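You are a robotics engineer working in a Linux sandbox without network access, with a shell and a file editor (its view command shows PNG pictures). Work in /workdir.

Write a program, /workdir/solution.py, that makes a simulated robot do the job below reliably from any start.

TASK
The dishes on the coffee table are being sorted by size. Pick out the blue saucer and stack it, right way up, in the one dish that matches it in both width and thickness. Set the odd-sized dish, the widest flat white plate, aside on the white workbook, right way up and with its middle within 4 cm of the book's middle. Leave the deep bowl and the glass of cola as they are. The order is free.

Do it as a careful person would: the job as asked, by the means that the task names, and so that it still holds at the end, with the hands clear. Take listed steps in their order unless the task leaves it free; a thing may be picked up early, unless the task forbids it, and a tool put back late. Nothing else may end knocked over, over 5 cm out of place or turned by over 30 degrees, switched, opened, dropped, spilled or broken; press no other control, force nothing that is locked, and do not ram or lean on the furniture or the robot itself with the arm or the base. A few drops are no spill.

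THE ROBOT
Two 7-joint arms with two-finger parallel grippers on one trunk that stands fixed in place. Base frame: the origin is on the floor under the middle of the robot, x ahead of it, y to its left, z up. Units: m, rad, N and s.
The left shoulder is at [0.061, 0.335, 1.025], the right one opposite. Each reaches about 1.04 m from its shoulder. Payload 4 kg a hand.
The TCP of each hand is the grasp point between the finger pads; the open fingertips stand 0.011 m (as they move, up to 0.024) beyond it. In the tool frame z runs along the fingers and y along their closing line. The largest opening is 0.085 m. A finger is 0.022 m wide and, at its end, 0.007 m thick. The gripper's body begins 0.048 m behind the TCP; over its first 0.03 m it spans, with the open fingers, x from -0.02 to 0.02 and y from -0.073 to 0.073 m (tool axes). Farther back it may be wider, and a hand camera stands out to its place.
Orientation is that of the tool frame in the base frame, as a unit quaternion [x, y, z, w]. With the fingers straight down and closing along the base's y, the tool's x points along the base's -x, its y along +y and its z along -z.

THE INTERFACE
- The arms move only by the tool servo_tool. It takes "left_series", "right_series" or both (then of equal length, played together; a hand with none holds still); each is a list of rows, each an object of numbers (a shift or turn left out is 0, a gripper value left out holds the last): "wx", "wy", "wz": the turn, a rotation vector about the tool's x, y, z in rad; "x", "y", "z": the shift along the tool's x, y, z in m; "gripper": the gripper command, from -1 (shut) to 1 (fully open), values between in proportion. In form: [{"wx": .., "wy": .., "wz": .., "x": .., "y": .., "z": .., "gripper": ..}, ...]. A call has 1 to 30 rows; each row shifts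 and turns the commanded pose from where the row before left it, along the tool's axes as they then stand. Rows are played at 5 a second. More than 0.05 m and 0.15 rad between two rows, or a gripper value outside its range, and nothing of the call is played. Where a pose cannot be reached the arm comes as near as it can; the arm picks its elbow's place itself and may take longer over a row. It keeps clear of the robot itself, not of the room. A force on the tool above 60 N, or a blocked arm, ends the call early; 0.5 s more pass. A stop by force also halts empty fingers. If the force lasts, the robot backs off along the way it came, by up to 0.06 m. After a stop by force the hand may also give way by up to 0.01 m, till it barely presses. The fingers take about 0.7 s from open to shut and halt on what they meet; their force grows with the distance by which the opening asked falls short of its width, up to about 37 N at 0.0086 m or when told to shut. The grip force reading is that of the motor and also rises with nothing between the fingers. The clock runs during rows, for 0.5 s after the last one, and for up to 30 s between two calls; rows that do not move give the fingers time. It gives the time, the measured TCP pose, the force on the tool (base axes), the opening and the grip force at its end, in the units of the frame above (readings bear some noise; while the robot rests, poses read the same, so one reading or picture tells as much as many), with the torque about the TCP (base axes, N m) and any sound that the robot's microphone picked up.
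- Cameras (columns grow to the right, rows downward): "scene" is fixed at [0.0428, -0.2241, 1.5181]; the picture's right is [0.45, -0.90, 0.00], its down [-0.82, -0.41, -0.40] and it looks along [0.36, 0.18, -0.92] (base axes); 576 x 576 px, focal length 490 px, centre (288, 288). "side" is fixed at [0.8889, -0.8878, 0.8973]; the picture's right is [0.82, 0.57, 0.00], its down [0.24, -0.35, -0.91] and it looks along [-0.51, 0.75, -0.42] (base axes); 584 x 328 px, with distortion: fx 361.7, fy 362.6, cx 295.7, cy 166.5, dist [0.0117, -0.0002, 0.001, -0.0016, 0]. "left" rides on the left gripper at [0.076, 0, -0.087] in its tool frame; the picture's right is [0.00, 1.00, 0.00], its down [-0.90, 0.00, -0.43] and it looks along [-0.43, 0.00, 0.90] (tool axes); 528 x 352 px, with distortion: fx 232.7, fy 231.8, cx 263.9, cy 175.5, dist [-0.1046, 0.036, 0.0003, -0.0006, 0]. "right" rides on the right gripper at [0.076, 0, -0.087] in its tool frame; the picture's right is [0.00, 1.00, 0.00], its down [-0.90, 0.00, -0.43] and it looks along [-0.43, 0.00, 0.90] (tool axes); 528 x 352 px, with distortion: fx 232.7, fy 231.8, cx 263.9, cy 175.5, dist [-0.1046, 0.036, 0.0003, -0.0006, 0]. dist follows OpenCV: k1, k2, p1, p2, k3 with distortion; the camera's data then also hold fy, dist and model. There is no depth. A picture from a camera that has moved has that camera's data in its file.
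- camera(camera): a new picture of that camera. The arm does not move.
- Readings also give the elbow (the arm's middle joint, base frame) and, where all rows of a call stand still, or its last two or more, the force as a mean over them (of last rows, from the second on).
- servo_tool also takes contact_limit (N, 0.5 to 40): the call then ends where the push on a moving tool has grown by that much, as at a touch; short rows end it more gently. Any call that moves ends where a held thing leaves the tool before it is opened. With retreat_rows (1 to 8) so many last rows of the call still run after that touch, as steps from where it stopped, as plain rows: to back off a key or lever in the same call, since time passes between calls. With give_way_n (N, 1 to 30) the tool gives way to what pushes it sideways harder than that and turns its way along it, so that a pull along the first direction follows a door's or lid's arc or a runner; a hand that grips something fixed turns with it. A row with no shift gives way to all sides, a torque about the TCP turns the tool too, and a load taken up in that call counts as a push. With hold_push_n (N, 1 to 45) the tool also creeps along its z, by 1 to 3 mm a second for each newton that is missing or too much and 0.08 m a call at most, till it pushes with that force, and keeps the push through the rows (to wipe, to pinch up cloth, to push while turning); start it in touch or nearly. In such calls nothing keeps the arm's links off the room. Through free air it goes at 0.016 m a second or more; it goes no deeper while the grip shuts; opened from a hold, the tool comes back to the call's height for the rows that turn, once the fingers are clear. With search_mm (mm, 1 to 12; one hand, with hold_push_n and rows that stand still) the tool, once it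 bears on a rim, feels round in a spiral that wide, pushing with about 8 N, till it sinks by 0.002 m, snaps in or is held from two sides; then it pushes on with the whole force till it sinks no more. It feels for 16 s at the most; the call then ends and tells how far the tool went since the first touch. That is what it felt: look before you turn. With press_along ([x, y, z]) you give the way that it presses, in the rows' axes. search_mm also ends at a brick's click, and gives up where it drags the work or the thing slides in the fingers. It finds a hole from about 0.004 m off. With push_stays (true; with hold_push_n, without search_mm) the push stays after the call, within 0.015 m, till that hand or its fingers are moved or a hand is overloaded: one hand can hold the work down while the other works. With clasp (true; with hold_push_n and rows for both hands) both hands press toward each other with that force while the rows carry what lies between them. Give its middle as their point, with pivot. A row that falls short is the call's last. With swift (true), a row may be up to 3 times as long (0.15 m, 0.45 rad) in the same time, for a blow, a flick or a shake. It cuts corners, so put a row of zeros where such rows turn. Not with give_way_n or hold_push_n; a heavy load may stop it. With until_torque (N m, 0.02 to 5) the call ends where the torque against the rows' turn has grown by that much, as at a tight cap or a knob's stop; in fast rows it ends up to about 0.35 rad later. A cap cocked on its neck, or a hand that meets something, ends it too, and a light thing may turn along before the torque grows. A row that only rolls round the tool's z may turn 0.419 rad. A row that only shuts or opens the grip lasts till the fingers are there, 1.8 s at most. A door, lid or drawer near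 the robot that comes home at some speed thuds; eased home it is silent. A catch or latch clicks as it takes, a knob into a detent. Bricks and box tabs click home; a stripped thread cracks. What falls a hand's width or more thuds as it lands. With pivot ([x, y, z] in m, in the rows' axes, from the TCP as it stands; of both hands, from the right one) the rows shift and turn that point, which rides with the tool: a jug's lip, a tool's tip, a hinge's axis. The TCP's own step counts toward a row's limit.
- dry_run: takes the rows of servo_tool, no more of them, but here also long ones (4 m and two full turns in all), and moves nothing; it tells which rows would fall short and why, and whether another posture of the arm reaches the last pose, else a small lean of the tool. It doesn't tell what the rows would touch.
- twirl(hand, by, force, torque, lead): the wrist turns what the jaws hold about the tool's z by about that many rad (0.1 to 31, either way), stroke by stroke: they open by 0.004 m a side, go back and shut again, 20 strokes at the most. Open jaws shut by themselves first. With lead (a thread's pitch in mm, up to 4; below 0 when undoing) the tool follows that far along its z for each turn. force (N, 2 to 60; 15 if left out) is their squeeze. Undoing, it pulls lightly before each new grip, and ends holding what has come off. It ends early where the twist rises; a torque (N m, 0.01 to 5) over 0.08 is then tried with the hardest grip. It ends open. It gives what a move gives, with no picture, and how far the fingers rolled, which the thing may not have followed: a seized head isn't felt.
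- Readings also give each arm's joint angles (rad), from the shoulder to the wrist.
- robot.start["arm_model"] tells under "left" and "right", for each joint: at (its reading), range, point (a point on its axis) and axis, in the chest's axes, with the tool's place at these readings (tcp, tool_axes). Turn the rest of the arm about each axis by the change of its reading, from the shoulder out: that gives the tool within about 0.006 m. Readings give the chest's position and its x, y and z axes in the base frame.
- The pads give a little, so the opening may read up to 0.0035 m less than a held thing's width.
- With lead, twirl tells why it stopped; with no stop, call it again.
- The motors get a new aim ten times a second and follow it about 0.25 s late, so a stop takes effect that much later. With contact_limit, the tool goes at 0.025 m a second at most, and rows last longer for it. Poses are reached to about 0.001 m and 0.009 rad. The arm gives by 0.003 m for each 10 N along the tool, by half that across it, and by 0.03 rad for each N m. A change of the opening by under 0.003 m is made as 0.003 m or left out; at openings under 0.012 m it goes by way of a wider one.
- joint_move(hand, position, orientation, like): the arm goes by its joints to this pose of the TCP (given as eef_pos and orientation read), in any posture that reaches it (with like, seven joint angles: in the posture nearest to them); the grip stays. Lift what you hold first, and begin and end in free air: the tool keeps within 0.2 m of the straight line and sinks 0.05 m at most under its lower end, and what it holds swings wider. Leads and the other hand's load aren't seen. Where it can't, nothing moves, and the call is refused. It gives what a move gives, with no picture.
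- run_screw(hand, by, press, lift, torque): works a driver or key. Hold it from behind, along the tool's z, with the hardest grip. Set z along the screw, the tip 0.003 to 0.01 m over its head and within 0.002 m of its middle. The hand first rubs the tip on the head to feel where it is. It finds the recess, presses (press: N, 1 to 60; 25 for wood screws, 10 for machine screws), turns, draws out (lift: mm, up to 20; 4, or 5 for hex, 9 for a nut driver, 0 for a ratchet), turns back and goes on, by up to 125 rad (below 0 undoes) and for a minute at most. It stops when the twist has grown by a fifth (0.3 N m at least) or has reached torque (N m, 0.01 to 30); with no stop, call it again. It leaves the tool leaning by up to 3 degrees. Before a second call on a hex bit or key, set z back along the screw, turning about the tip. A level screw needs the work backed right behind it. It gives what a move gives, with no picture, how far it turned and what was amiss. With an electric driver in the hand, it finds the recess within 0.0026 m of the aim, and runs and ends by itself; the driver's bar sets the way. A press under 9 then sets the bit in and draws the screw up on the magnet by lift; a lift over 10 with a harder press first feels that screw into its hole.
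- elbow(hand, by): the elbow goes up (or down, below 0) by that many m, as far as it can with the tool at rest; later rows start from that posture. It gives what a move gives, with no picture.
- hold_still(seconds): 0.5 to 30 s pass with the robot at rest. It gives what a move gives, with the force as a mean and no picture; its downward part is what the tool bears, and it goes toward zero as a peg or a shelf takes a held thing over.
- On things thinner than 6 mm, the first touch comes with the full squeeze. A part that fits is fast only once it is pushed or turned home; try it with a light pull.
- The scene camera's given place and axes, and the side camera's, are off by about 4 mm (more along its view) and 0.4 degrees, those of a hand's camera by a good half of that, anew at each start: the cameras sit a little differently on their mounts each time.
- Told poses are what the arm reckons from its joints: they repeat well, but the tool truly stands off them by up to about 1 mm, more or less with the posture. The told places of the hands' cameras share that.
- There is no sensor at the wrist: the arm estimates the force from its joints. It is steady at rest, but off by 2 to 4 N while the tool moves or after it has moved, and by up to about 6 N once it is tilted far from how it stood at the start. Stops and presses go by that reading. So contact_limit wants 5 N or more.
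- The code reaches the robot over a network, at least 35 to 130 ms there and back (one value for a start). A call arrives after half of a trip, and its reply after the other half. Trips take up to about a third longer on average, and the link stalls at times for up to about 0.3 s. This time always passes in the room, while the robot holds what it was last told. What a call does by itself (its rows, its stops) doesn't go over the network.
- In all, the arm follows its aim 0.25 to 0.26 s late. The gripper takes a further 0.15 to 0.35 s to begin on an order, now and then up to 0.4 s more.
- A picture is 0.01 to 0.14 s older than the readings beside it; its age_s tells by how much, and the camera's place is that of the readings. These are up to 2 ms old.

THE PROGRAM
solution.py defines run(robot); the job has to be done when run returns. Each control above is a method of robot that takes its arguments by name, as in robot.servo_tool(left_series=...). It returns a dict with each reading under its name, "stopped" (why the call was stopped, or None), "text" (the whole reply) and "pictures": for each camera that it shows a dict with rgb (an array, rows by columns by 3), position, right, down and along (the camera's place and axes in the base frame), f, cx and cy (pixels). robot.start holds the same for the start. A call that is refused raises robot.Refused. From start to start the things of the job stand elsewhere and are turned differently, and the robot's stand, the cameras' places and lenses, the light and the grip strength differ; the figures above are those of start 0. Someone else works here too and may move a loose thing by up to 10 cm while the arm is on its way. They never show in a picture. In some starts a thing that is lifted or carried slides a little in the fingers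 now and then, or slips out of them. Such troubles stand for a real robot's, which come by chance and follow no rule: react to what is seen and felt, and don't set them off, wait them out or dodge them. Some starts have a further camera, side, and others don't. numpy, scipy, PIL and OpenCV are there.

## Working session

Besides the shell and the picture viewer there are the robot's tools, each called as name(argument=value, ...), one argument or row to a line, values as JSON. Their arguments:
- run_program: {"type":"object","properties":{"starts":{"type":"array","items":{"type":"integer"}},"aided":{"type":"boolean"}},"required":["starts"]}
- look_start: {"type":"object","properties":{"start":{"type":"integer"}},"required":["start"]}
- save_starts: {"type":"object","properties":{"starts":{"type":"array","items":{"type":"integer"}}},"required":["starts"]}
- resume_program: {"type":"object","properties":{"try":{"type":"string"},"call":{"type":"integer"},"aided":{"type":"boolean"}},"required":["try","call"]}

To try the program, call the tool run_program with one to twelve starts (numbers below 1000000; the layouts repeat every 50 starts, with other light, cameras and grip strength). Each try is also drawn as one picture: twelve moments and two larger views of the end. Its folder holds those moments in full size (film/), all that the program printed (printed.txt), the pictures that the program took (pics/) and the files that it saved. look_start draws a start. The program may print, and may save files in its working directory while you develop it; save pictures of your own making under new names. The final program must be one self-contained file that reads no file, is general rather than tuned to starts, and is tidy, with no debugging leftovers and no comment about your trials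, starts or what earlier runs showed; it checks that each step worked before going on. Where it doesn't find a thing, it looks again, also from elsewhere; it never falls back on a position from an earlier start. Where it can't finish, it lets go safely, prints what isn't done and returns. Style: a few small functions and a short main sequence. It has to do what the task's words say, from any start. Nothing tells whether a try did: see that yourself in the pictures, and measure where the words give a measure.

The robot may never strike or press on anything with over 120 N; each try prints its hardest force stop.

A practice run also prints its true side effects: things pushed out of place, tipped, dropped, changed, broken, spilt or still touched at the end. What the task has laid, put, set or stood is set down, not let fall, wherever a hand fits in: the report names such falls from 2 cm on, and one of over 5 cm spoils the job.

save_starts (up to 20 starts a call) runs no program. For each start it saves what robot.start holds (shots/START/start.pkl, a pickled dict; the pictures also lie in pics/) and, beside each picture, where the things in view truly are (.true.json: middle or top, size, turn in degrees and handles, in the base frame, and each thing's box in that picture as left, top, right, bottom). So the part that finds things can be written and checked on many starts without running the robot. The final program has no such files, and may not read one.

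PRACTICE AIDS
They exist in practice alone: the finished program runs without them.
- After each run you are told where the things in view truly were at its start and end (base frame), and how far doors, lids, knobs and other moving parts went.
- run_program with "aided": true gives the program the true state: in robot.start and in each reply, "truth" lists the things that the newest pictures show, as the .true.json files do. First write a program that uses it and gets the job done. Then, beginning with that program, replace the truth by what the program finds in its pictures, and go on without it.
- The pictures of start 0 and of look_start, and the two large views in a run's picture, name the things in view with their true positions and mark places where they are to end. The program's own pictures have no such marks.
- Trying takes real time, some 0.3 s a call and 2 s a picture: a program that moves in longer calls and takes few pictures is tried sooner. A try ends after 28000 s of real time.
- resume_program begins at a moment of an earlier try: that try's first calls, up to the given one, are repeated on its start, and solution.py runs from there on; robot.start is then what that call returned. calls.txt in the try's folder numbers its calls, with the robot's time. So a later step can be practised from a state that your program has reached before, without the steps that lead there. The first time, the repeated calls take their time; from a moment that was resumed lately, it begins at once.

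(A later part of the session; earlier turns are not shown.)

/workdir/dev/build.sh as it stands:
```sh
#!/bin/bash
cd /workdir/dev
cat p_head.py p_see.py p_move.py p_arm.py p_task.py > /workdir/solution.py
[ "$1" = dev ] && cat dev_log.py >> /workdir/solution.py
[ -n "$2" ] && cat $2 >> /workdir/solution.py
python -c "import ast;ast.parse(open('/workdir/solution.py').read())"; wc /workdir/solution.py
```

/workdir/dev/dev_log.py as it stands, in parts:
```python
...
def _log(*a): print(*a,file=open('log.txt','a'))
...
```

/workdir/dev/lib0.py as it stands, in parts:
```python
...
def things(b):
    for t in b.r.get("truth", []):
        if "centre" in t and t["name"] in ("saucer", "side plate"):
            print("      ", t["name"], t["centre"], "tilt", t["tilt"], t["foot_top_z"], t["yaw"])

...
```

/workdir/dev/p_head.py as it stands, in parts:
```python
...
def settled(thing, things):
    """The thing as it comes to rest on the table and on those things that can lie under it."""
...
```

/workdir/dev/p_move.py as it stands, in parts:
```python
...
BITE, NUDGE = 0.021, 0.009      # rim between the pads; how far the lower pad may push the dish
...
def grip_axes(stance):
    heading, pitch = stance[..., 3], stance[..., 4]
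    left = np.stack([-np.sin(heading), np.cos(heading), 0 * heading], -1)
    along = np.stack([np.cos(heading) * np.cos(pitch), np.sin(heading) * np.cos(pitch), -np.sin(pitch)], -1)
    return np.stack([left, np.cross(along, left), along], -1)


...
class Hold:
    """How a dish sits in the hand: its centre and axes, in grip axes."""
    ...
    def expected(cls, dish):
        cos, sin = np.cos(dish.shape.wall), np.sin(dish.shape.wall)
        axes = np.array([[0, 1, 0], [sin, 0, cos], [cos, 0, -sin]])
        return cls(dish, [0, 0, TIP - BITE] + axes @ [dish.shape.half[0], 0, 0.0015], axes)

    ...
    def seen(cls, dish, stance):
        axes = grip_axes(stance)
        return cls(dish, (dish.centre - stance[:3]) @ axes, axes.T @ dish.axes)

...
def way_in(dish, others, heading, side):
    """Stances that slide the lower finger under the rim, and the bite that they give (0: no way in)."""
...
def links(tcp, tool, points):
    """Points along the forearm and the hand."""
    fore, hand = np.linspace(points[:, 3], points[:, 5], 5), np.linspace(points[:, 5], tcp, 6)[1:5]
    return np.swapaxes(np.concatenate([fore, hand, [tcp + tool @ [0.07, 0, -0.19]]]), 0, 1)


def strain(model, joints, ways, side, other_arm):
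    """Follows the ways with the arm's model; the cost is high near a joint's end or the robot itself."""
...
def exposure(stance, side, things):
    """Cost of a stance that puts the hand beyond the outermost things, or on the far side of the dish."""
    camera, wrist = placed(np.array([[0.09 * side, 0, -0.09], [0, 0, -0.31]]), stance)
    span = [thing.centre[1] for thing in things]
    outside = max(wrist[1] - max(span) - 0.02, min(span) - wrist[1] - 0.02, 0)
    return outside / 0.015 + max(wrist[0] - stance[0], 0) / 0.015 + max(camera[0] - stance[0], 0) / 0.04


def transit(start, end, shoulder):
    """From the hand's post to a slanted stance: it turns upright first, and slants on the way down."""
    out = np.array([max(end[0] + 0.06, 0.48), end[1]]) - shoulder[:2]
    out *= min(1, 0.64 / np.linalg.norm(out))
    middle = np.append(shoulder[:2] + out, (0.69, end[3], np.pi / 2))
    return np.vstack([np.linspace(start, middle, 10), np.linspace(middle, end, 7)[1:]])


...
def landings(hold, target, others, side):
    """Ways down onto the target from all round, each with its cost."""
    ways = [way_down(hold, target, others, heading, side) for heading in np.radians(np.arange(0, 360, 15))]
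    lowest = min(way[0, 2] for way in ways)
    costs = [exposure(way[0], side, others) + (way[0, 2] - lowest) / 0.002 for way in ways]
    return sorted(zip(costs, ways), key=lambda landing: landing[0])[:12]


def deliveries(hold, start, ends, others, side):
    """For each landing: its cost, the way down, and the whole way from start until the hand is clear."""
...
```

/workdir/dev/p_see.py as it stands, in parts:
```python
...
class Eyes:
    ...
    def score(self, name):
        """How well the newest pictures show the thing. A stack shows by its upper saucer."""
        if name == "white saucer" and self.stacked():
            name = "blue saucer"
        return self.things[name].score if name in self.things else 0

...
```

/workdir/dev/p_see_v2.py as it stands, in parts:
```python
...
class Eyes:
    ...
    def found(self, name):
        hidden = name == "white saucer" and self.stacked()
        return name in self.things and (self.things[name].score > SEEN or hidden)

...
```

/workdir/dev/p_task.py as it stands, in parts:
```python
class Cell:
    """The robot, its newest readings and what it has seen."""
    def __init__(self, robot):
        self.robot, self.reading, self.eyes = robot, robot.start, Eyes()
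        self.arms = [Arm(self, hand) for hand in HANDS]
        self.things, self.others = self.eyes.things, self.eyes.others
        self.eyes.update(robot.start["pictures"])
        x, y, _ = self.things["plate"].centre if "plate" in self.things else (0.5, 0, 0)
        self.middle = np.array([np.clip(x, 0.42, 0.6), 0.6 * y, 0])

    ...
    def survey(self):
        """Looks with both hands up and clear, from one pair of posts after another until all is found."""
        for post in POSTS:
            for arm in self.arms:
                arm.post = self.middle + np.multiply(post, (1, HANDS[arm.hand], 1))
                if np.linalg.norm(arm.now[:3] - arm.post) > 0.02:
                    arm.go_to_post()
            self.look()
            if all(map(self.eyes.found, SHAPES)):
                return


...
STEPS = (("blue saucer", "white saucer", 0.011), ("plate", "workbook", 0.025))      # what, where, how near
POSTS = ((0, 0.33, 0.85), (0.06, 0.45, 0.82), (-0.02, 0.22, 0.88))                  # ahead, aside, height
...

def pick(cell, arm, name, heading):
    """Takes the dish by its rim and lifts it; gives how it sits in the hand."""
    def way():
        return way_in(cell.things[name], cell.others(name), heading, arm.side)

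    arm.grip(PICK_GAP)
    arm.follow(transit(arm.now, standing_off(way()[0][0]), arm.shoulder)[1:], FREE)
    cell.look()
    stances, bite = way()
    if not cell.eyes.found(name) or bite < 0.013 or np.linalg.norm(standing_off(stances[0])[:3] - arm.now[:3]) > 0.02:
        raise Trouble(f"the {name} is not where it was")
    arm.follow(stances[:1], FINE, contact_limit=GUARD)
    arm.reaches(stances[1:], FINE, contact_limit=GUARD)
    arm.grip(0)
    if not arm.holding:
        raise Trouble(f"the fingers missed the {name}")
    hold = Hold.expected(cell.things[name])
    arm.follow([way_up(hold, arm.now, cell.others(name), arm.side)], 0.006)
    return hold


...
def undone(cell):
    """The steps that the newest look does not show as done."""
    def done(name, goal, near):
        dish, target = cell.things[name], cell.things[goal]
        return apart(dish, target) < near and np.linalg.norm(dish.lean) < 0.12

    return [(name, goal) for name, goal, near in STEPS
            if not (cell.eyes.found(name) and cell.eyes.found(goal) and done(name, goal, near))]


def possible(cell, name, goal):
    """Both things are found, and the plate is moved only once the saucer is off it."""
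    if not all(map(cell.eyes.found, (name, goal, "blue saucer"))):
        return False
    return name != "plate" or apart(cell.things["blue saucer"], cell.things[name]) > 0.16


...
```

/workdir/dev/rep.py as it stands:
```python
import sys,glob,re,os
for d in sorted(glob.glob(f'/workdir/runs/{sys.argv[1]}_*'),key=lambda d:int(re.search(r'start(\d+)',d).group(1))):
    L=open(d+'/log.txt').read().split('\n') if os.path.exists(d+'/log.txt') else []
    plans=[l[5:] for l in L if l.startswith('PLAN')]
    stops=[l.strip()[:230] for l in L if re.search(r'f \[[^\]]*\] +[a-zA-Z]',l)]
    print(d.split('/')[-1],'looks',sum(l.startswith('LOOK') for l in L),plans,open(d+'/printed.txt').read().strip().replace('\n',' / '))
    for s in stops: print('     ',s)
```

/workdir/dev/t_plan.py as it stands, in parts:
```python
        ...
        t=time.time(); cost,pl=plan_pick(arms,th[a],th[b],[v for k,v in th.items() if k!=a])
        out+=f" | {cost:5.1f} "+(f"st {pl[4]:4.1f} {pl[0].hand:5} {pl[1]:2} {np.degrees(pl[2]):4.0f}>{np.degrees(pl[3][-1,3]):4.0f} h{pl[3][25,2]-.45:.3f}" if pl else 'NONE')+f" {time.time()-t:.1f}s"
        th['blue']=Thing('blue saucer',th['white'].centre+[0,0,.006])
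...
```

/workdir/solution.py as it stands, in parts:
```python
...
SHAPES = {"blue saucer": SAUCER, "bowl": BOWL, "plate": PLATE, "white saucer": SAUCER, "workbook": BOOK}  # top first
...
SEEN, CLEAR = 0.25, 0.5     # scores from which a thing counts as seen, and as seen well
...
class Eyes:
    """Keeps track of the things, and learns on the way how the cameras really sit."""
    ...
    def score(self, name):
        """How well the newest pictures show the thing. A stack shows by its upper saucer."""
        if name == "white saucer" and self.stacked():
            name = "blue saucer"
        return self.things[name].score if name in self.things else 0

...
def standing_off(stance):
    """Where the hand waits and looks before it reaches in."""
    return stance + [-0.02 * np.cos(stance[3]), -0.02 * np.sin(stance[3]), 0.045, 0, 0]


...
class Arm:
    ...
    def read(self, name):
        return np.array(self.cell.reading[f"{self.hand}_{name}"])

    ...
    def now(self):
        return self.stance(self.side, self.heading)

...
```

run_program(
  starts=[75,2,5,25,24,12],
)

```text
start 75: the program crashed; ended at 11 s after 7 calls; force stops 0; side effects: none; picture: runs/019_start75/film.png
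truly, at the start (base frame, m): saucer middle [0.372, -0.03, 0.466], turned -90.0 degrees; saucer top [0.395, 0.184, 0.456], turned -161.0 degrees; side plate middle [0.372, -0.03, 0.46], turned -90.0 degrees; workbook middle [0.461, -0.385, 0.457], turned 176.0 degrees; cereal bowl middle [0.592, 0.13, 0.484], turned -90.0 degrees; saucer middle [0.395, 0.184, 0.46], turned -161.0 degrees; coffee table middle [0.46, -0.02, 0.225], turned -92.0 degrees; glass middle [0.633, 0.371, 0.515], turned -90.0 degrees
truly, at the end (base frame, m): saucer middle [0.372, -0.03, 0.466], turned -90.0 degrees; saucer top [0.395, 0.184, 0.456], turned -161.0 degrees; side plate middle [0.372, -0.03, 0.46], turned -90.0 degrees; workbook middle [0.461, -0.385, 0.457], turned 176.0 degrees; glass middle [0.633, 0.371, 0.515], turned -90.0 degrees; saucer middle [0.395, 0.184, 0.46], turned -161.0 degrees; cereal bowl middle [0.592, 0.13, 0.484], turned -90.0 degrees
Traceback (most recent call last):
  File "solution.py", line 845, in run
    cell.survey()
    ~~~~~~~~~~~^^
  File "solution.py", line 730, in survey
    if all(map(self.eyes.found, SHAPES)):
               ^^^^^^^^^^^^^^^
AttributeError: 'Eyes' object has no attribute 'found'. Did you mean: 'find'?

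start 2: the program crashed; ended at 10 s after 7 calls; force stops 0; side effects: none; picture: runs/019_start2/film.png
truly, at the start (base frame, m): saucer middle [0.5, 0.087, 0.466], turned -90.0 degrees; saucer top [0.577, 0.486, 0.456], turned -94.0 degrees; side plate middle [0.5, 0.087, 0.46], turned -90.0 degrees; workbook middle [0.578, -0.257, 0.457], turned -152.0 degrees; saucer middle [0.577, 0.486, 0.46], turned -94.0 degrees; glass middle [0.761, 0.488, 0.515], turned -90.0 degrees; cereal bowl middle [0.72, 0.247, 0.484], turned -90.0 degrees; coffee table middle [0.588, 0.097, 0.225], turned -92.0 degrees
truly, at the end (base frame, m): saucer middle [0.5, 0.087, 0.466], turned -90.0 degrees; saucer top [0.577, 0.486, 0.456], turned -94.0 degrees; side plate middle [0.5, 0.087, 0.46], turned -90.0 degrees; workbook middle [0.578, -0.257, 0.457], turned -152.0 degrees; saucer middle [0.577, 0.486, 0.46], turned -94.0 degrees; glass middle [0.761, 0.488, 0.515], turned -90.0 degrees
Traceback (most recent call last):
  File "solution.py", line 845, in run
    cell.survey()
    ~~~~~~~~~~~^^
  File "solution.py", line 730, in survey
    if all(map(self.eyes.found, SHAPES)):
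               ^^^^^^^^^^^^^^^
AttributeError: 'Eyes' object has no attribute 'found'. Did you mean: 'find'?

start 5: the program crashed; ended at 10 s after 7 calls; force stops 0; side effects: none; picture: runs/019_start5/film.png
truly, at the start (base frame, m): saucer middle [0.561, -0.03, 0.466], turned -90.0 degrees; saucer top [0.586, 0.364, 0.456], turned -179.0 degrees; side plate middle [0.561, -0.03, 0.46], turned -90.0 degrees; workbook middle [0.665, -0.328, 0.457], turned 68.0 degrees; saucer middle [0.586, 0.364, 0.46], turned -179.0 degrees; cereal bowl middle [0.781, 0.13, 0.484], turned -90.0 degrees; coffee table middle [0.649, -0.02, 0.225], turned -92.0 degrees; glass middle [0.822, 0.371, 0.515], turned -90.0 degrees
truly, at the end (base frame, m): saucer middle [0.561, -0.03, 0.466], turned -90.0 degrees; saucer top [0.586, 0.364, 0.456], turned -179.0 degrees; side plate middle [0.561, -0.03, 0.46], turned -90.0 degrees; workbook middle [0.665, -0.328, 0.457], turned 68.0 degrees; saucer middle [0.586, 0.364, 0.46], turned -179.0 degrees; glass middle [0.822, 0.371, 0.515], turned -90.0 degrees
Traceback (most recent call last):
  File "solution.py", line 845, in run
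    cell.survey()
    ~~~~~~~~~~~^^
  File "solution.py", line 730, in survey
    if all(map(self.eyes.found, SHAPES)):
               ^^^^^^^^^^^^^^^
AttributeError: 'Eyes' object has no attribute 'found'. Did you mean: 'find'?

start 25: the program crashed; ended at 11 s after 7 calls; force stops 0; side effects: none; picture: runs/019_start25/film.png
truly, at the start (base frame, m): saucer middle [0.372, -0.03, 0.466], turned -90.0 degrees; saucer top [0.395, 0.184, 0.456], turned -161.0 degrees; side plate middle [0.372, -0.03, 0.46], turned -90.0 degrees; workbook middle [0.461, -0.385, 0.457], turned 176.0 degrees; cereal bowl middle [0.592, 0.13, 0.484], turned -90.0 degrees; saucer middle [0.395, 0.184, 0.46], turned -161.0 degrees; coffee table middle [0.46, -0.02, 0.225], turned -92.0 degrees; glass middle [0.633, 0.371, 0.515], turned -90.0 degrees
truly, at the end (base frame, m): saucer middle [0.372, -0.03, 0.466], turned -90.0 degrees; saucer top [0.395, 0.184, 0.456], turned -161.0 degrees; side plate middle [0.372, -0.03, 0.46], turned -90.0 degrees; workbook middle [0.461, -0.385, 0.457], turned 176.0 degrees; glass middle [0.633, 0.371, 0.515], turned -90.0 degrees; saucer middle [0.395, 0.184, 0.46], turned -161.0 degrees; cereal bowl middle [0.592, 0.13, 0.484], turned -90.0 degrees
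Traceback (most recent call last):
  File "solution.py", line 845, in run
    cell.survey()
    ~~~~~~~~~~~^^
  File "solution.py", line 730, in survey
    if all(map(self.eyes.found, SHAPES)):
               ^^^^^^^^^^^^^^^
AttributeError: 'Eyes' object has no attribute 'found'. Did you mean: 'find'?

start 24: the program crashed; ended at 8 s after 7 calls; force stops 0; side effects: none; picture: runs/019_start24/film.png
truly, at the start (base frame, m): saucer middle [0.5, -0.083, 0.466], turned -90.0 degrees; saucer top [0.583, 0.243, 0.456], turned -92.0 degrees; side plate middle [0.5, -0.083, 0.46], turned -90.0 degrees; workbook middle [0.607, -0.422, 0.457], turned 55.0 degrees; saucer middle [0.583, 0.243, 0.46], turned -92.0 degrees; cereal bowl middle [0.72, 0.077, 0.484], turned -90.0 degrees; glass middle [0.761, 0.318, 0.515], turned -90.0 degrees
truly, at the end (base frame, m): saucer middle [0.5, -0.083, 0.466], turned -90.0 degrees; saucer top [0.583, 0.243, 0.456], turned -92.0 degrees; side plate middle [0.5, -0.083, 0.46], turned -90.0 degrees; workbook middle [0.607, -0.422, 0.457], turned 55.0 degrees; saucer middle [0.583, 0.243, 0.46], turned -92.0 degrees; glass middle [0.761, 0.318, 0.515], turned -90.0 degrees
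Traceback (most recent call last):
  File "solution.py", line 845, in run
    cell.survey()
    ~~~~~~~~~~~^^
  File "solution.py", line 730, in survey
    if all(map(self.eyes.found, SHAPES)):
               ^^^^^^^^^^^^^^^
AttributeError: 'Eyes' object has no attribute 'found'. Did you mean: 'find'?

start 12: the program crashed; ended at 10 s after 7 calls; force stops 0; side effects: none; picture: runs/019_start12/film.png
truly, at the start (base frame, m): saucer middle [0.45, 0.003, 0.466], turned -90.0 degrees; saucer top [0.423, 0.394, 0.456], turned -82.0 degrees; side plate middle [0.45, 0.003, 0.46], turned -90.0 degrees; workbook middle [0.511, -0.26, 0.457], turned 175.0 degrees; coffee table middle [0.538, 0.013, 0.225], turned -92.0 degrees; saucer middle [0.423, 0.394, 0.46], turned -82.0 degrees; cereal bowl middle [0.67, 0.163, 0.484], turned -90.0 degrees; glass middle [0.711, 0.404, 0.515], turned -90.0 degrees
truly, at the end (base frame, m): saucer middle [0.45, 0.003, 0.466], turned -90.0 degrees; saucer top [0.423, 0.394, 0.456], turned -82.0 degrees; side plate middle [0.45, 0.003, 0.46], turned -90.0 degrees; workbook middle [0.511, -0.26, 0.457], turned 175.0 degrees; saucer middle [0.423, 0.394, 0.46], turned -82.0 degrees; glass middle [0.711, 0.404, 0.515], turned -90.0 degrees
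Traceback (most recent call last):
  File "solution.py", line 845, in run
    cell.survey()
    ~~~~~~~~~~~^^
  File "solution.py", line 730, in survey
    if all(map(self.eyes.found, SHAPES)):
               ^^^^^^^^^^^^^^^
AttributeError: 'Eyes' object has no attribute 'found'. Did you mean: 'find'?
```

```bash
cd /workdir/dev; cat > sub.py <<'E'
def sub(f,*pairs):
    s=open(f).read()
    for a,b in pairs:
        assert a in s,(f,a); s=s.replace(a,b)
    open(f,'w').write(s)
E
python - <<'E'
from sub import sub
sub('p_task.py',('''until all is found."""
        for post in POSTS:''','''until all is seen well."""
        best = np.zeros(len(SHAPES))
        for post in POSTS:'''),
('''            if all(map(self.eyes.found, SHAPES)):
                return
''','''            best = np.maximum(best, [self.eyes.score(name) for name in SHAPES])
            if best.min() > CLEAR:
                break
        self.found = {name for name, score in zip(SHAPES, best) if score > SEEN}
'''),
('self.robot, self.reading, self.eyes = robot, robot.start, Eyes()','self.robot, self.reading, self.eyes, self.found = robot, robot.start, Eyes(), set()'),
('def pick(cell, arm, name, heading):','def pick(cell, arm, name, heading, wary):'),
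('''    if not cell.eyes.found(name) or bite < 0.013 or np.linalg.norm(standing_off(stances[0])[:3] - arm.now[:3]) > 0.02:
''','''    moved = np.linalg.norm(standing_off(stances[0])[:3] - arm.now[:3]) > 0.02
    if moved or bite < 0.013 or (wary and cell.eyes.score(name) < SEEN):
'''),
('pick(cell, arm, name, heading)\n','pick(cell, arm, name, heading, wary)\n'),
('np.linalg.norm(dish.lean) < 0.12','np.linalg.norm(dish.lean) < 0.2'),
('''    return [(name, goal) for name, goal, near in STEPS
            if not (cell.eyes.found(name) and cell.eyes.found(goal) and done(name, goal, near))]''',
'''    return [(name, goal) for name, goal, near in STEPS if not ({name, goal} <= cell.found and done(name, goal, near))]'''),
('''    if not all(map(cell.eyes.found, (name, goal, "blue saucer"))):''','''    if not {name, goal, "blue saucer"} <= cell.found:'''),
('The steps that the newest look','The steps that the newest survey'))
E
./build.sh dev; grep -n "found\|SEEN\|CLEAR\b" /workdir/solution.py; python -m pyflakes /workdir/solution.py 2>&1 | head
```

```text
  900  5366 44359 /workdir/solution.py
3:The things are found by fitting their outlines to the edges in the pictures. A dish is taken by its
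125:SEEN, CLEAR = 0.25, 0.5     # scores from which a thing counts as seen, and as seen well
332:        if thing.score < SEEN:
336:        elif thing.score > CLEAR and thing.name in self.things:
427:        return self.dish.score > SEEN and lowest[0] - lowest[1] < 0.013
705:        self.robot, self.reading, self.eyes, self.found = robot, robot.start, Eyes(), set()
732:            if best.min() > CLEAR:
734:        self.found = {name for name, score in zip(SHAPES, best) if score > SEEN}
754:    if moved or bite < 0.013 or (wary and cell.eyes.score(name) < SEEN):
836:    return [(name, goal) for name, goal, near in STEPS if not ({name, goal} <= cell.found and done(name, goal, near))]
840:    """Both things are found, and the plate is moved only once the saucer is off it."""
841:    if not {name, goal, "blue saucer"} <= cell.found:
python3.13: No module named pyflakes
```

run_program(
  starts=[75,2,5,25,24,12],
)

```text
start 75: the program ran to its end; ended at 273 s after 131 calls; force stops 0; side effects: none; picture: runs/020_start75/film.png
truly, at the start (base frame, m): saucer middle [0.372, -0.03, 0.466], turned -90.0 degrees; saucer top [0.395, 0.184, 0.456], turned -161.0 degrees; side plate middle [0.372, -0.03, 0.46], turned -90.0 degrees; workbook middle [0.461, -0.385, 0.457], turned 176.0 degrees; cereal bowl middle [0.592, 0.13, 0.484], turned -90.0 degrees; saucer middle [0.395, 0.184, 0.46], turned -161.0 degrees; coffee table middle [0.46, -0.02, 0.225], turned -92.0 degrees; glass middle [0.633, 0.371, 0.515], turned -90.0 degrees
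truly, at the end (base frame, m): saucer middle [0.394, 0.182, 0.466], turned -93.0 degrees; saucer top [0.395, 0.184, 0.456], turned -161.0 degrees; side plate middle [0.372, -0.03, 0.46], turned -90.0 degrees; workbook middle [0.461, -0.385, 0.457], turned 176.0 degrees; glass middle [0.633, 0.371, 0.515], turned -90.0 degrees; saucer middle [0.395, 0.184, 0.46], turned -161.0 degrees; cereal bowl middle [0.592, 0.13, 0.484], turned -90.0 degrees
Trouble: the right hand did not get there: out of reach.
Trouble: the right hand did not get there: out of reach.
Trouble: the right hand did not get there: out of reach.
Trouble: the right hand did not get there: out of reach.
Trouble: the right hand did not get there: out of reach.
Trouble: the right hand did not get there: out of reach.
Not done: the plate is not seen to lie in the middle of the workbook.

start 2: the program ran to its end; ended at 134 s after 65 calls; force stops 0; side effects: none; picture: runs/020_start2/film.png
truly, at the start (base frame, m): saucer middle [0.5, 0.087, 0.466], turned -90.0 degrees; saucer top [0.577, 0.486, 0.456], turned -94.0 degrees; side plate middle [0.5, 0.087, 0.46], turned -90.0 degrees; workbook middle [0.578, -0.257, 0.457], turned -152.0 degrees; saucer middle [0.577, 0.486, 0.46], turned -94.0 degrees; glass middle [0.761, 0.488, 0.515], turned -90.0 degrees; cereal bowl middle [0.72, 0.247, 0.484], turned -90.0 degrees; coffee table middle [0.588, 0.097, 0.225], turned -92.0 degrees
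truly, at the end (base frame, m): saucer middle [0.575, 0.485, 0.466], turned -47.0 degrees; saucer top [0.577, 0.485, 0.456], turned -93.0 degrees; side plate middle [0.58, -0.26, 0.474], turned -90.0 degrees; workbook middle [0.578, -0.257, 0.457], turned -152.0 degrees; saucer middle [0.577, 0.485, 0.46], turned -93.0 degrees; glass middle [0.761, 0.488, 0.515], turned -90.0 degrees; cereal bowl middle [0.72, 0.247, 0.484], turned -90.0 degrees

start 5: the program ran to its end; ended at 164 s after 82 calls; force stops 0; side effects: none; picture: runs/020_start5/film.png
truly, at the start (base frame, m): saucer middle [0.561, -0.03, 0.466], turned -90.0 degrees; saucer top [0.586, 0.364, 0.456], turned -179.0 degrees; side plate middle [0.561, -0.03, 0.46], turned -90.0 degrees; workbook middle [0.665, -0.328, 0.457], turned 68.0 degrees; saucer middle [0.586, 0.364, 0.46], turned -179.0 degrees; cereal bowl middle [0.781, 0.13, 0.484], turned -90.0 degrees; coffee table middle [0.649, -0.02, 0.225], turned -92.0 degrees; glass middle [0.822, 0.371, 0.515], turned -90.0 degrees
truly, at the end (base frame, m): saucer middle [0.588, 0.361, 0.466], turned -97.0 degrees; saucer top [0.586, 0.364, 0.456], turned -179.0 degrees; side plate middle [0.668, -0.33, 0.474], turned -75.0 degrees; workbook middle [0.665, -0.328, 0.457], turned 68.0 degrees; saucer middle [0.586, 0.364, 0.46], turned -179.0 degrees; glass middle [0.822, 0.371, 0.515], turned -90.0 degrees
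Trouble: the right hand did not get there: stopped in row 20 (right hand): the held thing left the tool; the commanded pose is now the measured one.

start 25: the program ran to its end; ended at 217 s after 118 calls; force stops 0; side effects: none; picture: runs/020_start25/film.png
truly, at the start (base frame, m): saucer middle [0.372, -0.03, 0.466], turned -90.0 degrees; saucer top [0.395, 0.184, 0.456], turned -161.0 degrees; side plate middle [0.372, -0.03, 0.46], turned -90.0 degrees; workbook middle [0.461, -0.385, 0.457], turned 176.0 degrees; cereal bowl middle [0.592, 0.13, 0.484], turned -90.0 degrees; saucer middle [0.395, 0.184, 0.46], turned -161.0 degrees; coffee table middle [0.46, -0.02, 0.225], turned -92.0 degrees; glass middle [0.633, 0.371, 0.515], turned -90.0 degrees
truly, at the end (base frame, m): saucer middle [0.395, 0.18, 0.466], turned -90.0 degrees; saucer top [0.395, 0.184, 0.456], turned -161.0 degrees; side plate middle [0.372, -0.03, 0.46], turned -90.0 degrees; workbook middle [0.461, -0.385, 0.457], turned 176.0 degrees; glass middle [0.633, 0.371, 0.515], turned -90.0 degrees; saucer middle [0.395, 0.184, 0.46], turned -161.0 degrees; cereal bowl middle [0.592, 0.13, 0.484], turned -90.0 degrees
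Trouble: the right hand did not get there: out of reach.
Trouble: the right hand did not get there: out of reach.
Trouble: the right hand did not get there: out of reach.
Trouble: the right hand did not get there: out of reach.
Trouble: the right hand did not get there: out of reach.
Trouble: the right hand did not get there: out of reach.
Not done: the plate is not seen to lie in the middle of the workbook.

start 24: the program ran to its end; ended at 127 s after 66 calls; force stops 0; side effects: none; picture: runs/020_start24/film.png
truly, at the start (base frame, m): saucer middle [0.5, -0.083, 0.466], turned -90.0 degrees; saucer top [0.583, 0.243, 0.456], turned -92.0 degrees; side plate middle [0.5, -0.083, 0.46], turned -90.0 degrees; workbook middle [0.607, -0.422, 0.457], turned 55.0 degrees; saucer middle [0.583, 0.243, 0.46], turned -92.0 degrees; cereal bowl middle [0.72, 0.077, 0.484], turned -90.0 degrees; glass middle [0.761, 0.318, 0.515], turned -90.0 degrees
truly, at the end (base frame, m): saucer middle [0.585, 0.241, 0.466], turned -92.0 degrees; saucer top [0.583, 0.243, 0.456], turned -92.0 degrees; side plate middle [0.608, -0.425, 0.474], turned -90.0 degrees; workbook middle [0.607, -0.422, 0.457], turned 55.0 degrees; saucer middle [0.583, 0.243, 0.46], turned -92.0 degrees; glass middle [0.761, 0.318, 0.515], turned -90.0 degrees

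start 12: the program ran to its end; ended at 125 s after 63 calls; force stops 0; side effects: none; picture: runs/020_start12/film.png
truly, at the start (base frame, m): saucer middle [0.45, 0.003, 0.466], turned -90.0 degrees; saucer top [0.423, 0.394, 0.456], turned -82.0 degrees; side plate middle [0.45, 0.003, 0.46], turned -90.0 degrees; workbook middle [0.511, -0.26, 0.457], turned 175.0 degrees; coffee table middle [0.538, 0.013, 0.225], turned -92.0 degrees; saucer middle [0.423, 0.394, 0.46], turned -82.0 degrees; cereal bowl middle [0.67, 0.163, 0.484], turned -90.0 degrees; glass middle [0.711, 0.404, 0.515], turned -90.0 degrees
truly, at the end (base frame, m): saucer middle [0.424, 0.392, 0.466], turned -92.0 degrees; saucer top [0.423, 0.394, 0.456], turned -82.0 degrees; side plate middle [0.512, -0.264, 0.474], turned -104.0 degrees; workbook middle [0.511, -0.26, 0.457], turned 175.0 degrees; saucer middle [0.423, 0.394, 0.46], turned -82.0 degrees; glass middle [0.711, 0.404, 0.515], turned -90.0 degrees
```

```bash
cd /workdir/dev; python rep.py 020; grep -v "^      " /workdir/runs/020_start25/log.txt | sed -n 22,52p | cut -c1-200; grep -n "short\|reach" /workdir/runs/020_start25/calls.txt | head -5; head -c 1500 /workdir/runs/020_start25/calls.txt
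```

```text
020_start2 looks 9 ["blue saucer ('left', 1, -60)", "plate ('left', 1, -60)"] 
020_start5 looks 12 ["blue saucer ('right', 1, 60)", "blue saucer ('left', 1, 75)", "plate ('left', -1, -60)"] Trouble: the right hand did not get there: stopped in row 20 (right hand): the held thing left the tool; the commanded pose is now the measured one.
      45.5 right 20 rows   at [0.5436 0.1632 0.5301] h 60 p 31 gap 0.0 f [-0.  0. -1.] stopped in row 20 (right hand): the held thing left the tool; the commanded pose is now the measured one
020_start12 looks 9 ["blue saucer ('right', 1, 75)", "plate ('left', -1, -75)"] 
020_start24 looks 9 ["blue saucer ('right', 1, 90)", "plate ('left', -1, -60)"] 
020_start25 looks 17 ["blue saucer ('right', 1, 90)", "plate ('right', -1, -60)", "plate ('right', -1, -60)", "plate ('right', -1, -60)", "plate ('right', -1, -60)", "plate ('right', -1, -60)", "plate ('right', -1, -60)"] Trouble: the right hand did not get there: out of reach. / Trouble: the right hand did not get there: out of reach. / Trouble: the right hand did not get there: out of reach. / Trouble: the right hand did not get there: out of reach. / Trouble: the right hand did not get there: out of reach. / Trouble: the right hand did not get there: out of reach. / Not done: the plate is not seen to lie in the middle of the workbook.
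020_start75 looks 17 ["blue saucer ('right', -1, 75)", "plate ('right', 1, 300)", "plate ('right', 1, 300)", "plate ('right', 1, 300)", "plate ('right', 1, 300)", "plate ('right', 1, 300)", "plate ('right', 1, 300)"] Trouble: the right hand did not get there: out of reach. / Trouble: the right hand did not get there: out of reach. / Trouble: the right hand did not get there: out of reach. / Trouble: the right hand did not get there: out of reach. / Trouble: the right hand did not get there: out of reach. / Trouble: the right hand did not get there: out of reach. / Not done: the plate is not seen to lie in the middle of the workbook.
    62.5 right 20 rows   at [ 0.453  -0.1245  0.761 ] h 90 p 90 gap 0.0139 f [-2.  0.  0.]  
    65.1 right 10 rows   at [ 0.4204 -0.3481  0.8504] h 90 p 90 gap 0.0139 f [ 0.  0. -1.]  
    66.3 right 1 rows G  at [ 0.4203 -0.3482  0.8503] h 90 p 90 gap 0.0 f [ 0.  0. -1.]  
LOOK 4 t=66 held=None
PLAN plate ('right', -1, -60)
    72.4 right 1 rows G  at [ 0.4202 -0.3482  0.8503] h -90 p 90 gap 0.0201 f [-0.  0. -1.]  
    77.1 right 20 rows   at [0.4168 0.1066 0.6452] h -60 p 76 gap 0.0201 f [-1.  1.  0.]  
    78.5 right 4 rows   at [0.2925 0.1067 0.5632] h -60 p 48 gap 0.0201 f [-2.  1. -1.]  
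LOOK 5 t=78 held=None
    82.0 right 13 rows  {'contact_limit': 12} at [0.2932 0.1064 0.5618] h -60 p 48 gap 0.0201 f [-2.  0. -0.]  
    83.0 right 4 rows   at [0.2896 0.1126 0.5783] h -60 p 48 gap 0.0201 f [-1.  0.  0.]  
    87.8 right 20 rows   at [ 0.4324 -0.2466  0.8146] h -83 p 90 gap 0.0201 f [-1.  1. -1.]  
    89.2 right 4 rows   at [ 0.4201 -0.3489  0.8499] h -90 p 90 gap 0.0201 f [-2.  0.  1.]  
    90.6 right 1 rows G  at [ 0.4201 -0.3489  0.8497] h -90 p 90 gap 0.0 f [-1. -0.  1.]  
LOOK 6 t=91 held=None
PLAN plate ('right', -1, -60)
    97.0 right 1 rows G  at [ 0.4201 -0.3488  0.8497] h -90 p 90 gap 0.0201 f [-1.  0.  1.]  
   101.8 right 20 rows   at [0.4156 0.1082 0.6479] h -60 p 76 gap 0.0201 f [-1.  0.  0.]  
   104.5 right 4 rows   at [0.2922 0.1057 0.5616] h -60 p 48 gap 0.0201 f [-1. -0. -1.]  
LOOK 7 t=104 held=None
   107.9 right 13 rows  {'contact_limit': 12} at [0.2927 0.1062 0.5618] h -60 p 48 gap 0.0201 f [-1. -0. -0.]  
   108.9 right 4 rows   at [0.2894 0.113  0.5784] h -60 p 48 gap 0.0201 f [-2. -1. -2.]  
   113.7 right 20 rows   at [ 0.4327 -0.246   0.8155] h -83 p 90 gap 0.0201 f [-0. -0. -0.]  
   115.1 right 4 rows   at [ 0.4201 -0.3485  0.8504] h -90 p 90 gap 0.0201 f [-0. -1.  0.]  
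   116.3 right 1 rows G  at [ 0.4202 -0.3488  0.8499] h -90 p 90 gap 0.0 f [-1. -1.  0.]  
LOOK 8 t=116 held=None
PLAN plate ('right', -1, -60)
   123.0 right 1 rows G  at [ 0.4202 -0.3488  0.8499] h -90 p 90 gap 0.0201 f [-1. -1.  0.]  
   127.8 right 20 rows   at [0.4174 0.1074 0.6471] h -60 p 76 gap 0.0201 f [ 0.  1. -0.]  
   130.2 right 4 rows   at [0.2934 0.1063 0.561 ] h -60 p 48 gap 0.0201 f [-1.  1.  0.]  
LOOK 9 t=130 held=None
1 5.6 s servo_tool
2 8.0 s servo_tool
3 10.5 s servo_tool
4 12.3 s servo_tool
5 12.4 s camera
6 12.5 s camera
7 12.7 s camera
8 18.8 s servo_tool
9 22.6 s servo_tool
10 22.7 s camera
11 22.8 s camera
12 22.9 s camera
13 28.7 s servo_tool
14 33.3 s servo_tool
15 35.3 s servo_tool
16 36.7 s servo_tool
17 40.3 s servo_tool
18 40.4 s camera
19 40.5 s camera
20 40.7 s camera
21 46.8 s servo_tool
22 47.0 s camera
23 47.1 s camera
24 47.3 s camera
25 52.0 s servo_tool
26 53.2 s servo_tool
27 56.5 s servo_tool
28 57.9 s servo_tool
29 62.5 s servo_tool
30 65.1 s servo_tool
31 66.3 s servo_tool
32 66.4 s camera
33 66.5 s camera
34 66.7 s camera
35 72.4 s servo_tool
36 77.1 s servo_tool
37 78.5 s servo_tool
38 78.6 s camera
39 78.8 s camera
40 78.9 s camera
41 82.0 s servo_tool
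42 83.0 s servo_tool
43 87.8 s servo_tool
44 89.2 s servo_tool
45 90.6 s servo_tool
46 90.7 s camera
47 90.8 s camera
48 91.0 s camera
49 97.0 s servo_tool
50 101.8 s servo_tool
51 104.5 s servo_tool
52 104.6 s camera
53 104.7 s camera
54 104.8 s camera
55 107.9 s servo_tool
56 108.9 s servo_tool
57 113.7 s servo_tool
58 115.1 s servo_tool
59 116.3 s servo_tool
60 116.4 s camera
61 116.8 s camera
62 116.9 s camera
63 123.0 s servo_tool
64 127.8 s servo_tool
65 130.2 s servo_tool
66 130.3 s camera
67 130.5 s camera
68 130.6 s camera
69 133.8 s servo_tool
70 134.8 s servo_tool
71 139.4 s servo_tool
72 140.8 s servo_tool
73 142.0 s servo_tool
74 142.2 s camera
75 142.3 s camera
76 142.4 s camera
77 148.2 s servo_too
```

View /workdir/runs/020_start25/film.png

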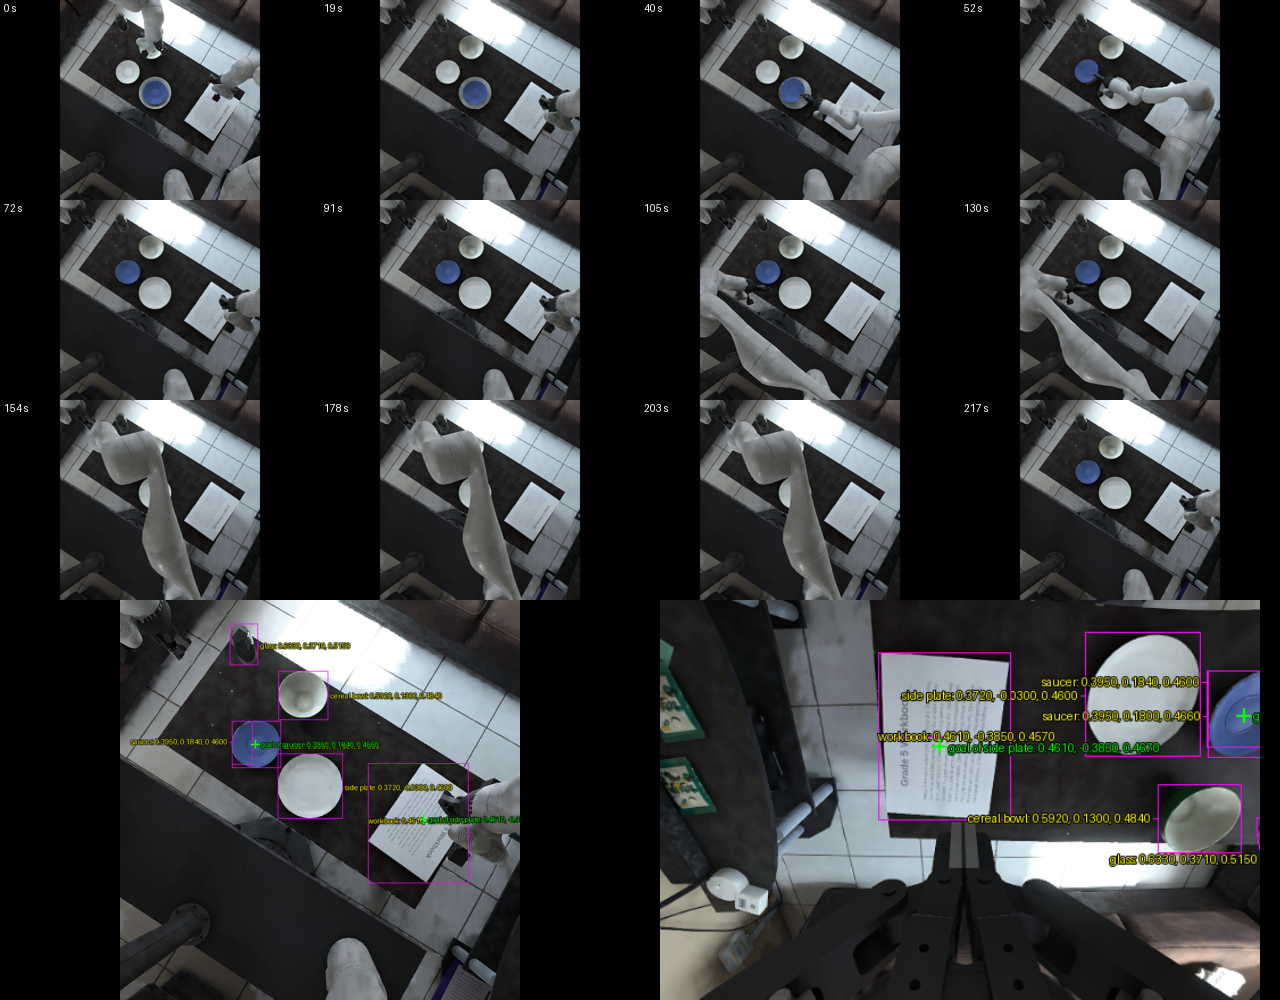

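```bash
cd /workdir/dev; grep -l dry_run *.py; cat > inj_dry.py <<'E'

import time
def rows_of(arm,way,side):
    place,tool,rows=arm.read("eef_pos"),arm.tool,[]
    for stance in way:
        turn=Rotation.from_matrix(tool.T@(grip_axes(stance)*[side,side,1])).as_rotvec()
        rows.append(dict(zip(("x","y","z","wx","wy","wz"),np.append((stance[:3]-place)@tool,turn).tolist())))
        place,tool=stance[:3],tool@Rotation.from_rotvec(turn).as_matrix()
    return rows
def run(robot):
    cell=Cell(robot); cell.survey()
    cell.things['blue saucer']=settled(replace(cell.things['blue saucer'],centre=cell.things['white saucer'].centre.copy()),cell.others('blue saucer'))
    arms,dish,target,others=cell.arms,cell.things['plate'],cell.things['workbook'],cell.others('plate')
    hold=Hold.expected(dish); ALL=[]
    for side in (1,-1):
        ends,options=landings(hold,target,others,side),[]
        for turn in np.radians(np.arange(-300,301,15)):
            way,bite=way_in(dish,others,side*np.pi/2+turn,side)
            cost=exposure(way[-1],side,others+[dish])+(BITE-bite)/0.0015+0.4*abs(turn)
            if bite>0.016 and cost<25:
                options+=[(cost+more,np.vstack([standing_off(way[0]),way[-1],rest])) for more,_,rest in deliveries(hold,way[-1],ends,others,side)]
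        for arm,other in (arms,arms[::-1]):
            start=arm.stance(side,side*np.pi/2)
            ways=np.array([np.vstack([transit(start,way[0],arm.shoulder),way]) for _,way in options])
            st=strain(arm.model,arm.joints,ways,side,other.links())
            ALL+=[(s+c,s,arm,side,w) for s,(c,_),w in zip(st,options,ways)]
    ALL.sort(key=lambda a:a[0]); seen=set()
    for c,s,arm,side,w in ALL:
        key=(arm.hand,side,round(np.degrees(w[16,3])))
        if key in seen: continue
        seen.add(key)
        sel=w[[3,6,9,12,15,17,18,22,26,30,33,35,36]]
        t=time.time()
        try: r=robot.dry_run(**{arm.hand+'_series':rows_of(arm,sel,side)})
        except robot.Refused as e: r={'text':'REFUSED '+str(e)}
        _log(key,round(np.degrees(w[-1,3])),round(c,1),round(s,1),f'{time.time()-t:.1f}s',list(r) if len(seen)==1 else '',r.get('time'),r.get('stopped'),r['text'][:700])
        if len(seen)>=22: break
E
./build.sh dev inj_dry.py
```

```text
e1.py
  937  5460 46521 /workdir/solution.py
```

run_program(
  starts=[25],
  aided=true,
)

```text
start 25: the program ran to its end; ended at 19 s after 29 calls; force stops 0; side effects: none; picture: runs/021_start25/film.png
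truly, at the start (base frame, m): saucer middle [0.372, -0.03, 0.466], turned -90.0 degrees; saucer top [0.395, 0.184, 0.456], turned -161.0 degrees; side plate middle [0.372, -0.03, 0.46], turned -90.0 degrees; workbook middle [0.461, -0.385, 0.457], turned 176.0 degrees; cereal bowl middle [0.592, 0.13, 0.484], turned -90.0 degrees; saucer middle [0.395, 0.184, 0.46], turned -161.0 degrees; coffee table middle [0.46, -0.02, 0.225], turned -92.0 degrees; glass middle [0.633, 0.371, 0.515], turned -90.0 degrees
truly, at the end (base frame, m): saucer middle [0.372, -0.03, 0.466], turned -90.0 degrees; saucer top [0.395, 0.184, 0.456], turned -161.0 degrees; side plate middle [0.372, -0.03, 0.46], turned -90.0 degrees; workbook middle [0.461, -0.385, 0.457], turned 176.0 degrees; glass middle [0.633, 0.371, 0.515], turned -90.0 degrees; saucer middle [0.395, 0.184, 0.46], turned -161.0 degrees; cereal bowl middle [0.592, 0.13, 0.484], turned -90.0 degrees
```

```bash
grep -v "^  " /workdir/runs/021_start25/log.txt | cut -c1-800
```

```text
LOOK 0 t=12 held=None
('left', -1, -75) -75 25.2 11.8 7.0s ['stopped', 'text', 'every row is in reach', 'truth', 'pictures'] None None every row is in reach
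('right', -1, -60) -60 30.3 20.6 0.8s  None None right hand would fall short: row 6, 7, 8, 9, 10, 11 (row 6: the arm would meet the robot's body; short by 0.107 m and 0.0 rad; another posture of the arm reaches the last pose)
('right', 1, -60) -60 32.4 19.7 0.9s  None None right hand would fall short: row 6, 7, 8, 9, 10, 11, 12, 13 (row 6: the arm would meet the robot's body; short by 0.107 m and 0.0 rad; another posture of the arm reaches the last pose)
('right', -1, -45) -45 32.5 24.0 1.0s  None None right hand would fall short: row 5, 6, 7, 8, 9, 10, 11, 12, 13 (row 5: the arm would meet the robot's body; short by 0.049 m and 0.14 rad; no clear posture reaches the last pose from here; it does with the tool turned by [-0.087, 0.087, -0.227] rad about the base axes)
('right', -1, -30) -45 32.9 24.0 0.9s  None None right hand would fall short: row 5, 6, 7, 8, 9, 10, 11, 12, 13 (row 5: the arm would meet the robot's body; short by 0.077 m and 0.209 rad; no clear posture reaches the last pose from here; it does with the tool turned by [-0.087, 0.087, -0.227] rad about the base axes)
('right', -1, -15) -45 33.3 24.0 1.2s  None None right hand would fall short: row 5, 6, 7, 8, 9, 10, 11, 12, 13 (row 5: the arm would meet the robot's body; short by 0.085 m and 0.209 rad; no clear posture reaches the last pose from here; it does with the tool turned by [-0.087, 0.087, -0.227] rad about the base axes)
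('left', 1, 0) -30 33.4 24.0 0.9s  None None left hand would fall short: row 3, 5, 6, 7, 8, 9, 10, 11, 12, 13 (row 3: joint 7 at its end (1 is at the shoulder); short by 0.017 m and 0.07 rad; no clear posture reaches the last pose from here; it does with the tool turned by [0.262, 0.454, 0.0] rad about the base axes)
('left', 1, 15) -30 33.5 24.0 0.9s  None None left hand would fall short: row 5, 6, 7, 8, 9, 10, 11, 12, 13 (row 5: the arm would meet the robot's body; short by 0.084 m and 0.209 rad; no clear posture reaches the last pose from here; it does with the tool turned by [0.262, 0.454, 0.0] rad about the base axes)
('left', 1, 30) -30 33.7 24.0 1.0s  None None left hand would fall short: row 5, 6, 7, 8, 9, 10, 11, 12, 13 (row 5: the arm would meet the robot's body; short by 0.074 m and 0.192 rad; no clear posture reaches the last pose from here; it does with the tool turned by [0.262, 0.454, 0.0] rad about the base axes)
('left', 1, 45) -30 33.8 24.0 1.0s  None None left hand would fall short: row 5, 6, 7, 8, 9, 10, 11, 12, 13 (row 5: the arm would meet the robot's body; short by 0.047 m and 0.14 rad; no clear posture reaches the last pose from here; it does with the tool turned by [0.262, 0.454, 0.0] rad about the base axes)
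('right', -1, 0) -60 33.9 24.0 0.9s  None None right hand would fall short: row 3, 5, 6, 7, 8, 9, 10, 11, 12, 13 (row 3: joint 7 at its end (1 is at the shoulder); short by 0.016 m and 0.07 rad; another posture of the arm reaches the last pose)
('right', -1, -270) -330 34.3 10.7 0.3s  None None every row is in reach
('right', 1, 75) 30 34.5 14.7 0.7s  None None right hand would fall short: row 9 (row 9: the arm would meet the robot's body; short by 0.039 m and 0.087 rad; another posture of the arm reaches the last pose)
('right', 1, -30) -60 34.6 24.0 0.9s  None None right hand would fall short: row 5, 6, 7, 8, 9, 10, 11, 12, 13 (row 5: the arm would meet the robot's body; short by 0.062 m and 0.157 rad; another posture of the arm reaches the last pose)
('right', -1, -360) -405 34.9 24.0 1.2s  None None right hand would fall short: row 5, 6, 7, 8, 9, 10, 11, 12, 13 (row 5: the arm would meet the robot's body; short by 0.085 m and 0.209 rad; no clear posture reaches the last pose from here; it does with the tool turned by [-0.087, 0.087, -0.227] rad about the base axes)
('right', 1, -45) -60 34.9 24.0 1.0s  None None right hand would fall short: row 5, 6, 7, 8, 9, 10, 11, 12, 13 (row 5: the arm would meet the robot's body; short by 0.036 m and 0.105 rad; another posture of the arm reaches the last pose)
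('left', -1, -15) -30 35.3 26.3 1.1s  None None left hand would fall short: row 5, 6, 7, 8, 9, 10, 11, 12, 13 (row 5: the arm would meet the robot's body; short by 0.084 m and 0.209 rad; no clear posture reaches the last pose from here; it does with the tool turned by [-0.349, -0.227, -0.314] rad about the base axes)
('right', 1, -15) -60 35.3 24.6 0.9s  None None right hand would fall short: row 5, 6, 7, 8, 9, 10, 11, 12, 13 (row 5: the arm would meet the robot's body; short by 0.085 m and 0.209 rad; another posture of the arm reaches the last pose)
('left', 1, 360) 330 37.6 27.0 1.2s  None None left hand would fall short: row 5, 6, 7, 8, 9, 10, 11, 12, 13 (row 5: the arm would meet the robot's body; short by 0.084 m and 0.209 rad; no clear posture reaches the last pose from here; it does with the tool turned by [0.262, 0.454, 0.0] rad about the base axes)
('left', 1, 300) 300 37.6 24.5 0.7s  None None left hand would fall short: row 7 (row 7: the arm would meet the robot's body; short by 0.008 m and 0.052 rad; another posture of the arm reaches the last pose)
('right', -1, -255) -330 37.8 10.2 0.3s  None None every row is in reach
('left', 1, 285) 270 38.9 20.0 0.3s  None None every row is in reach
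```

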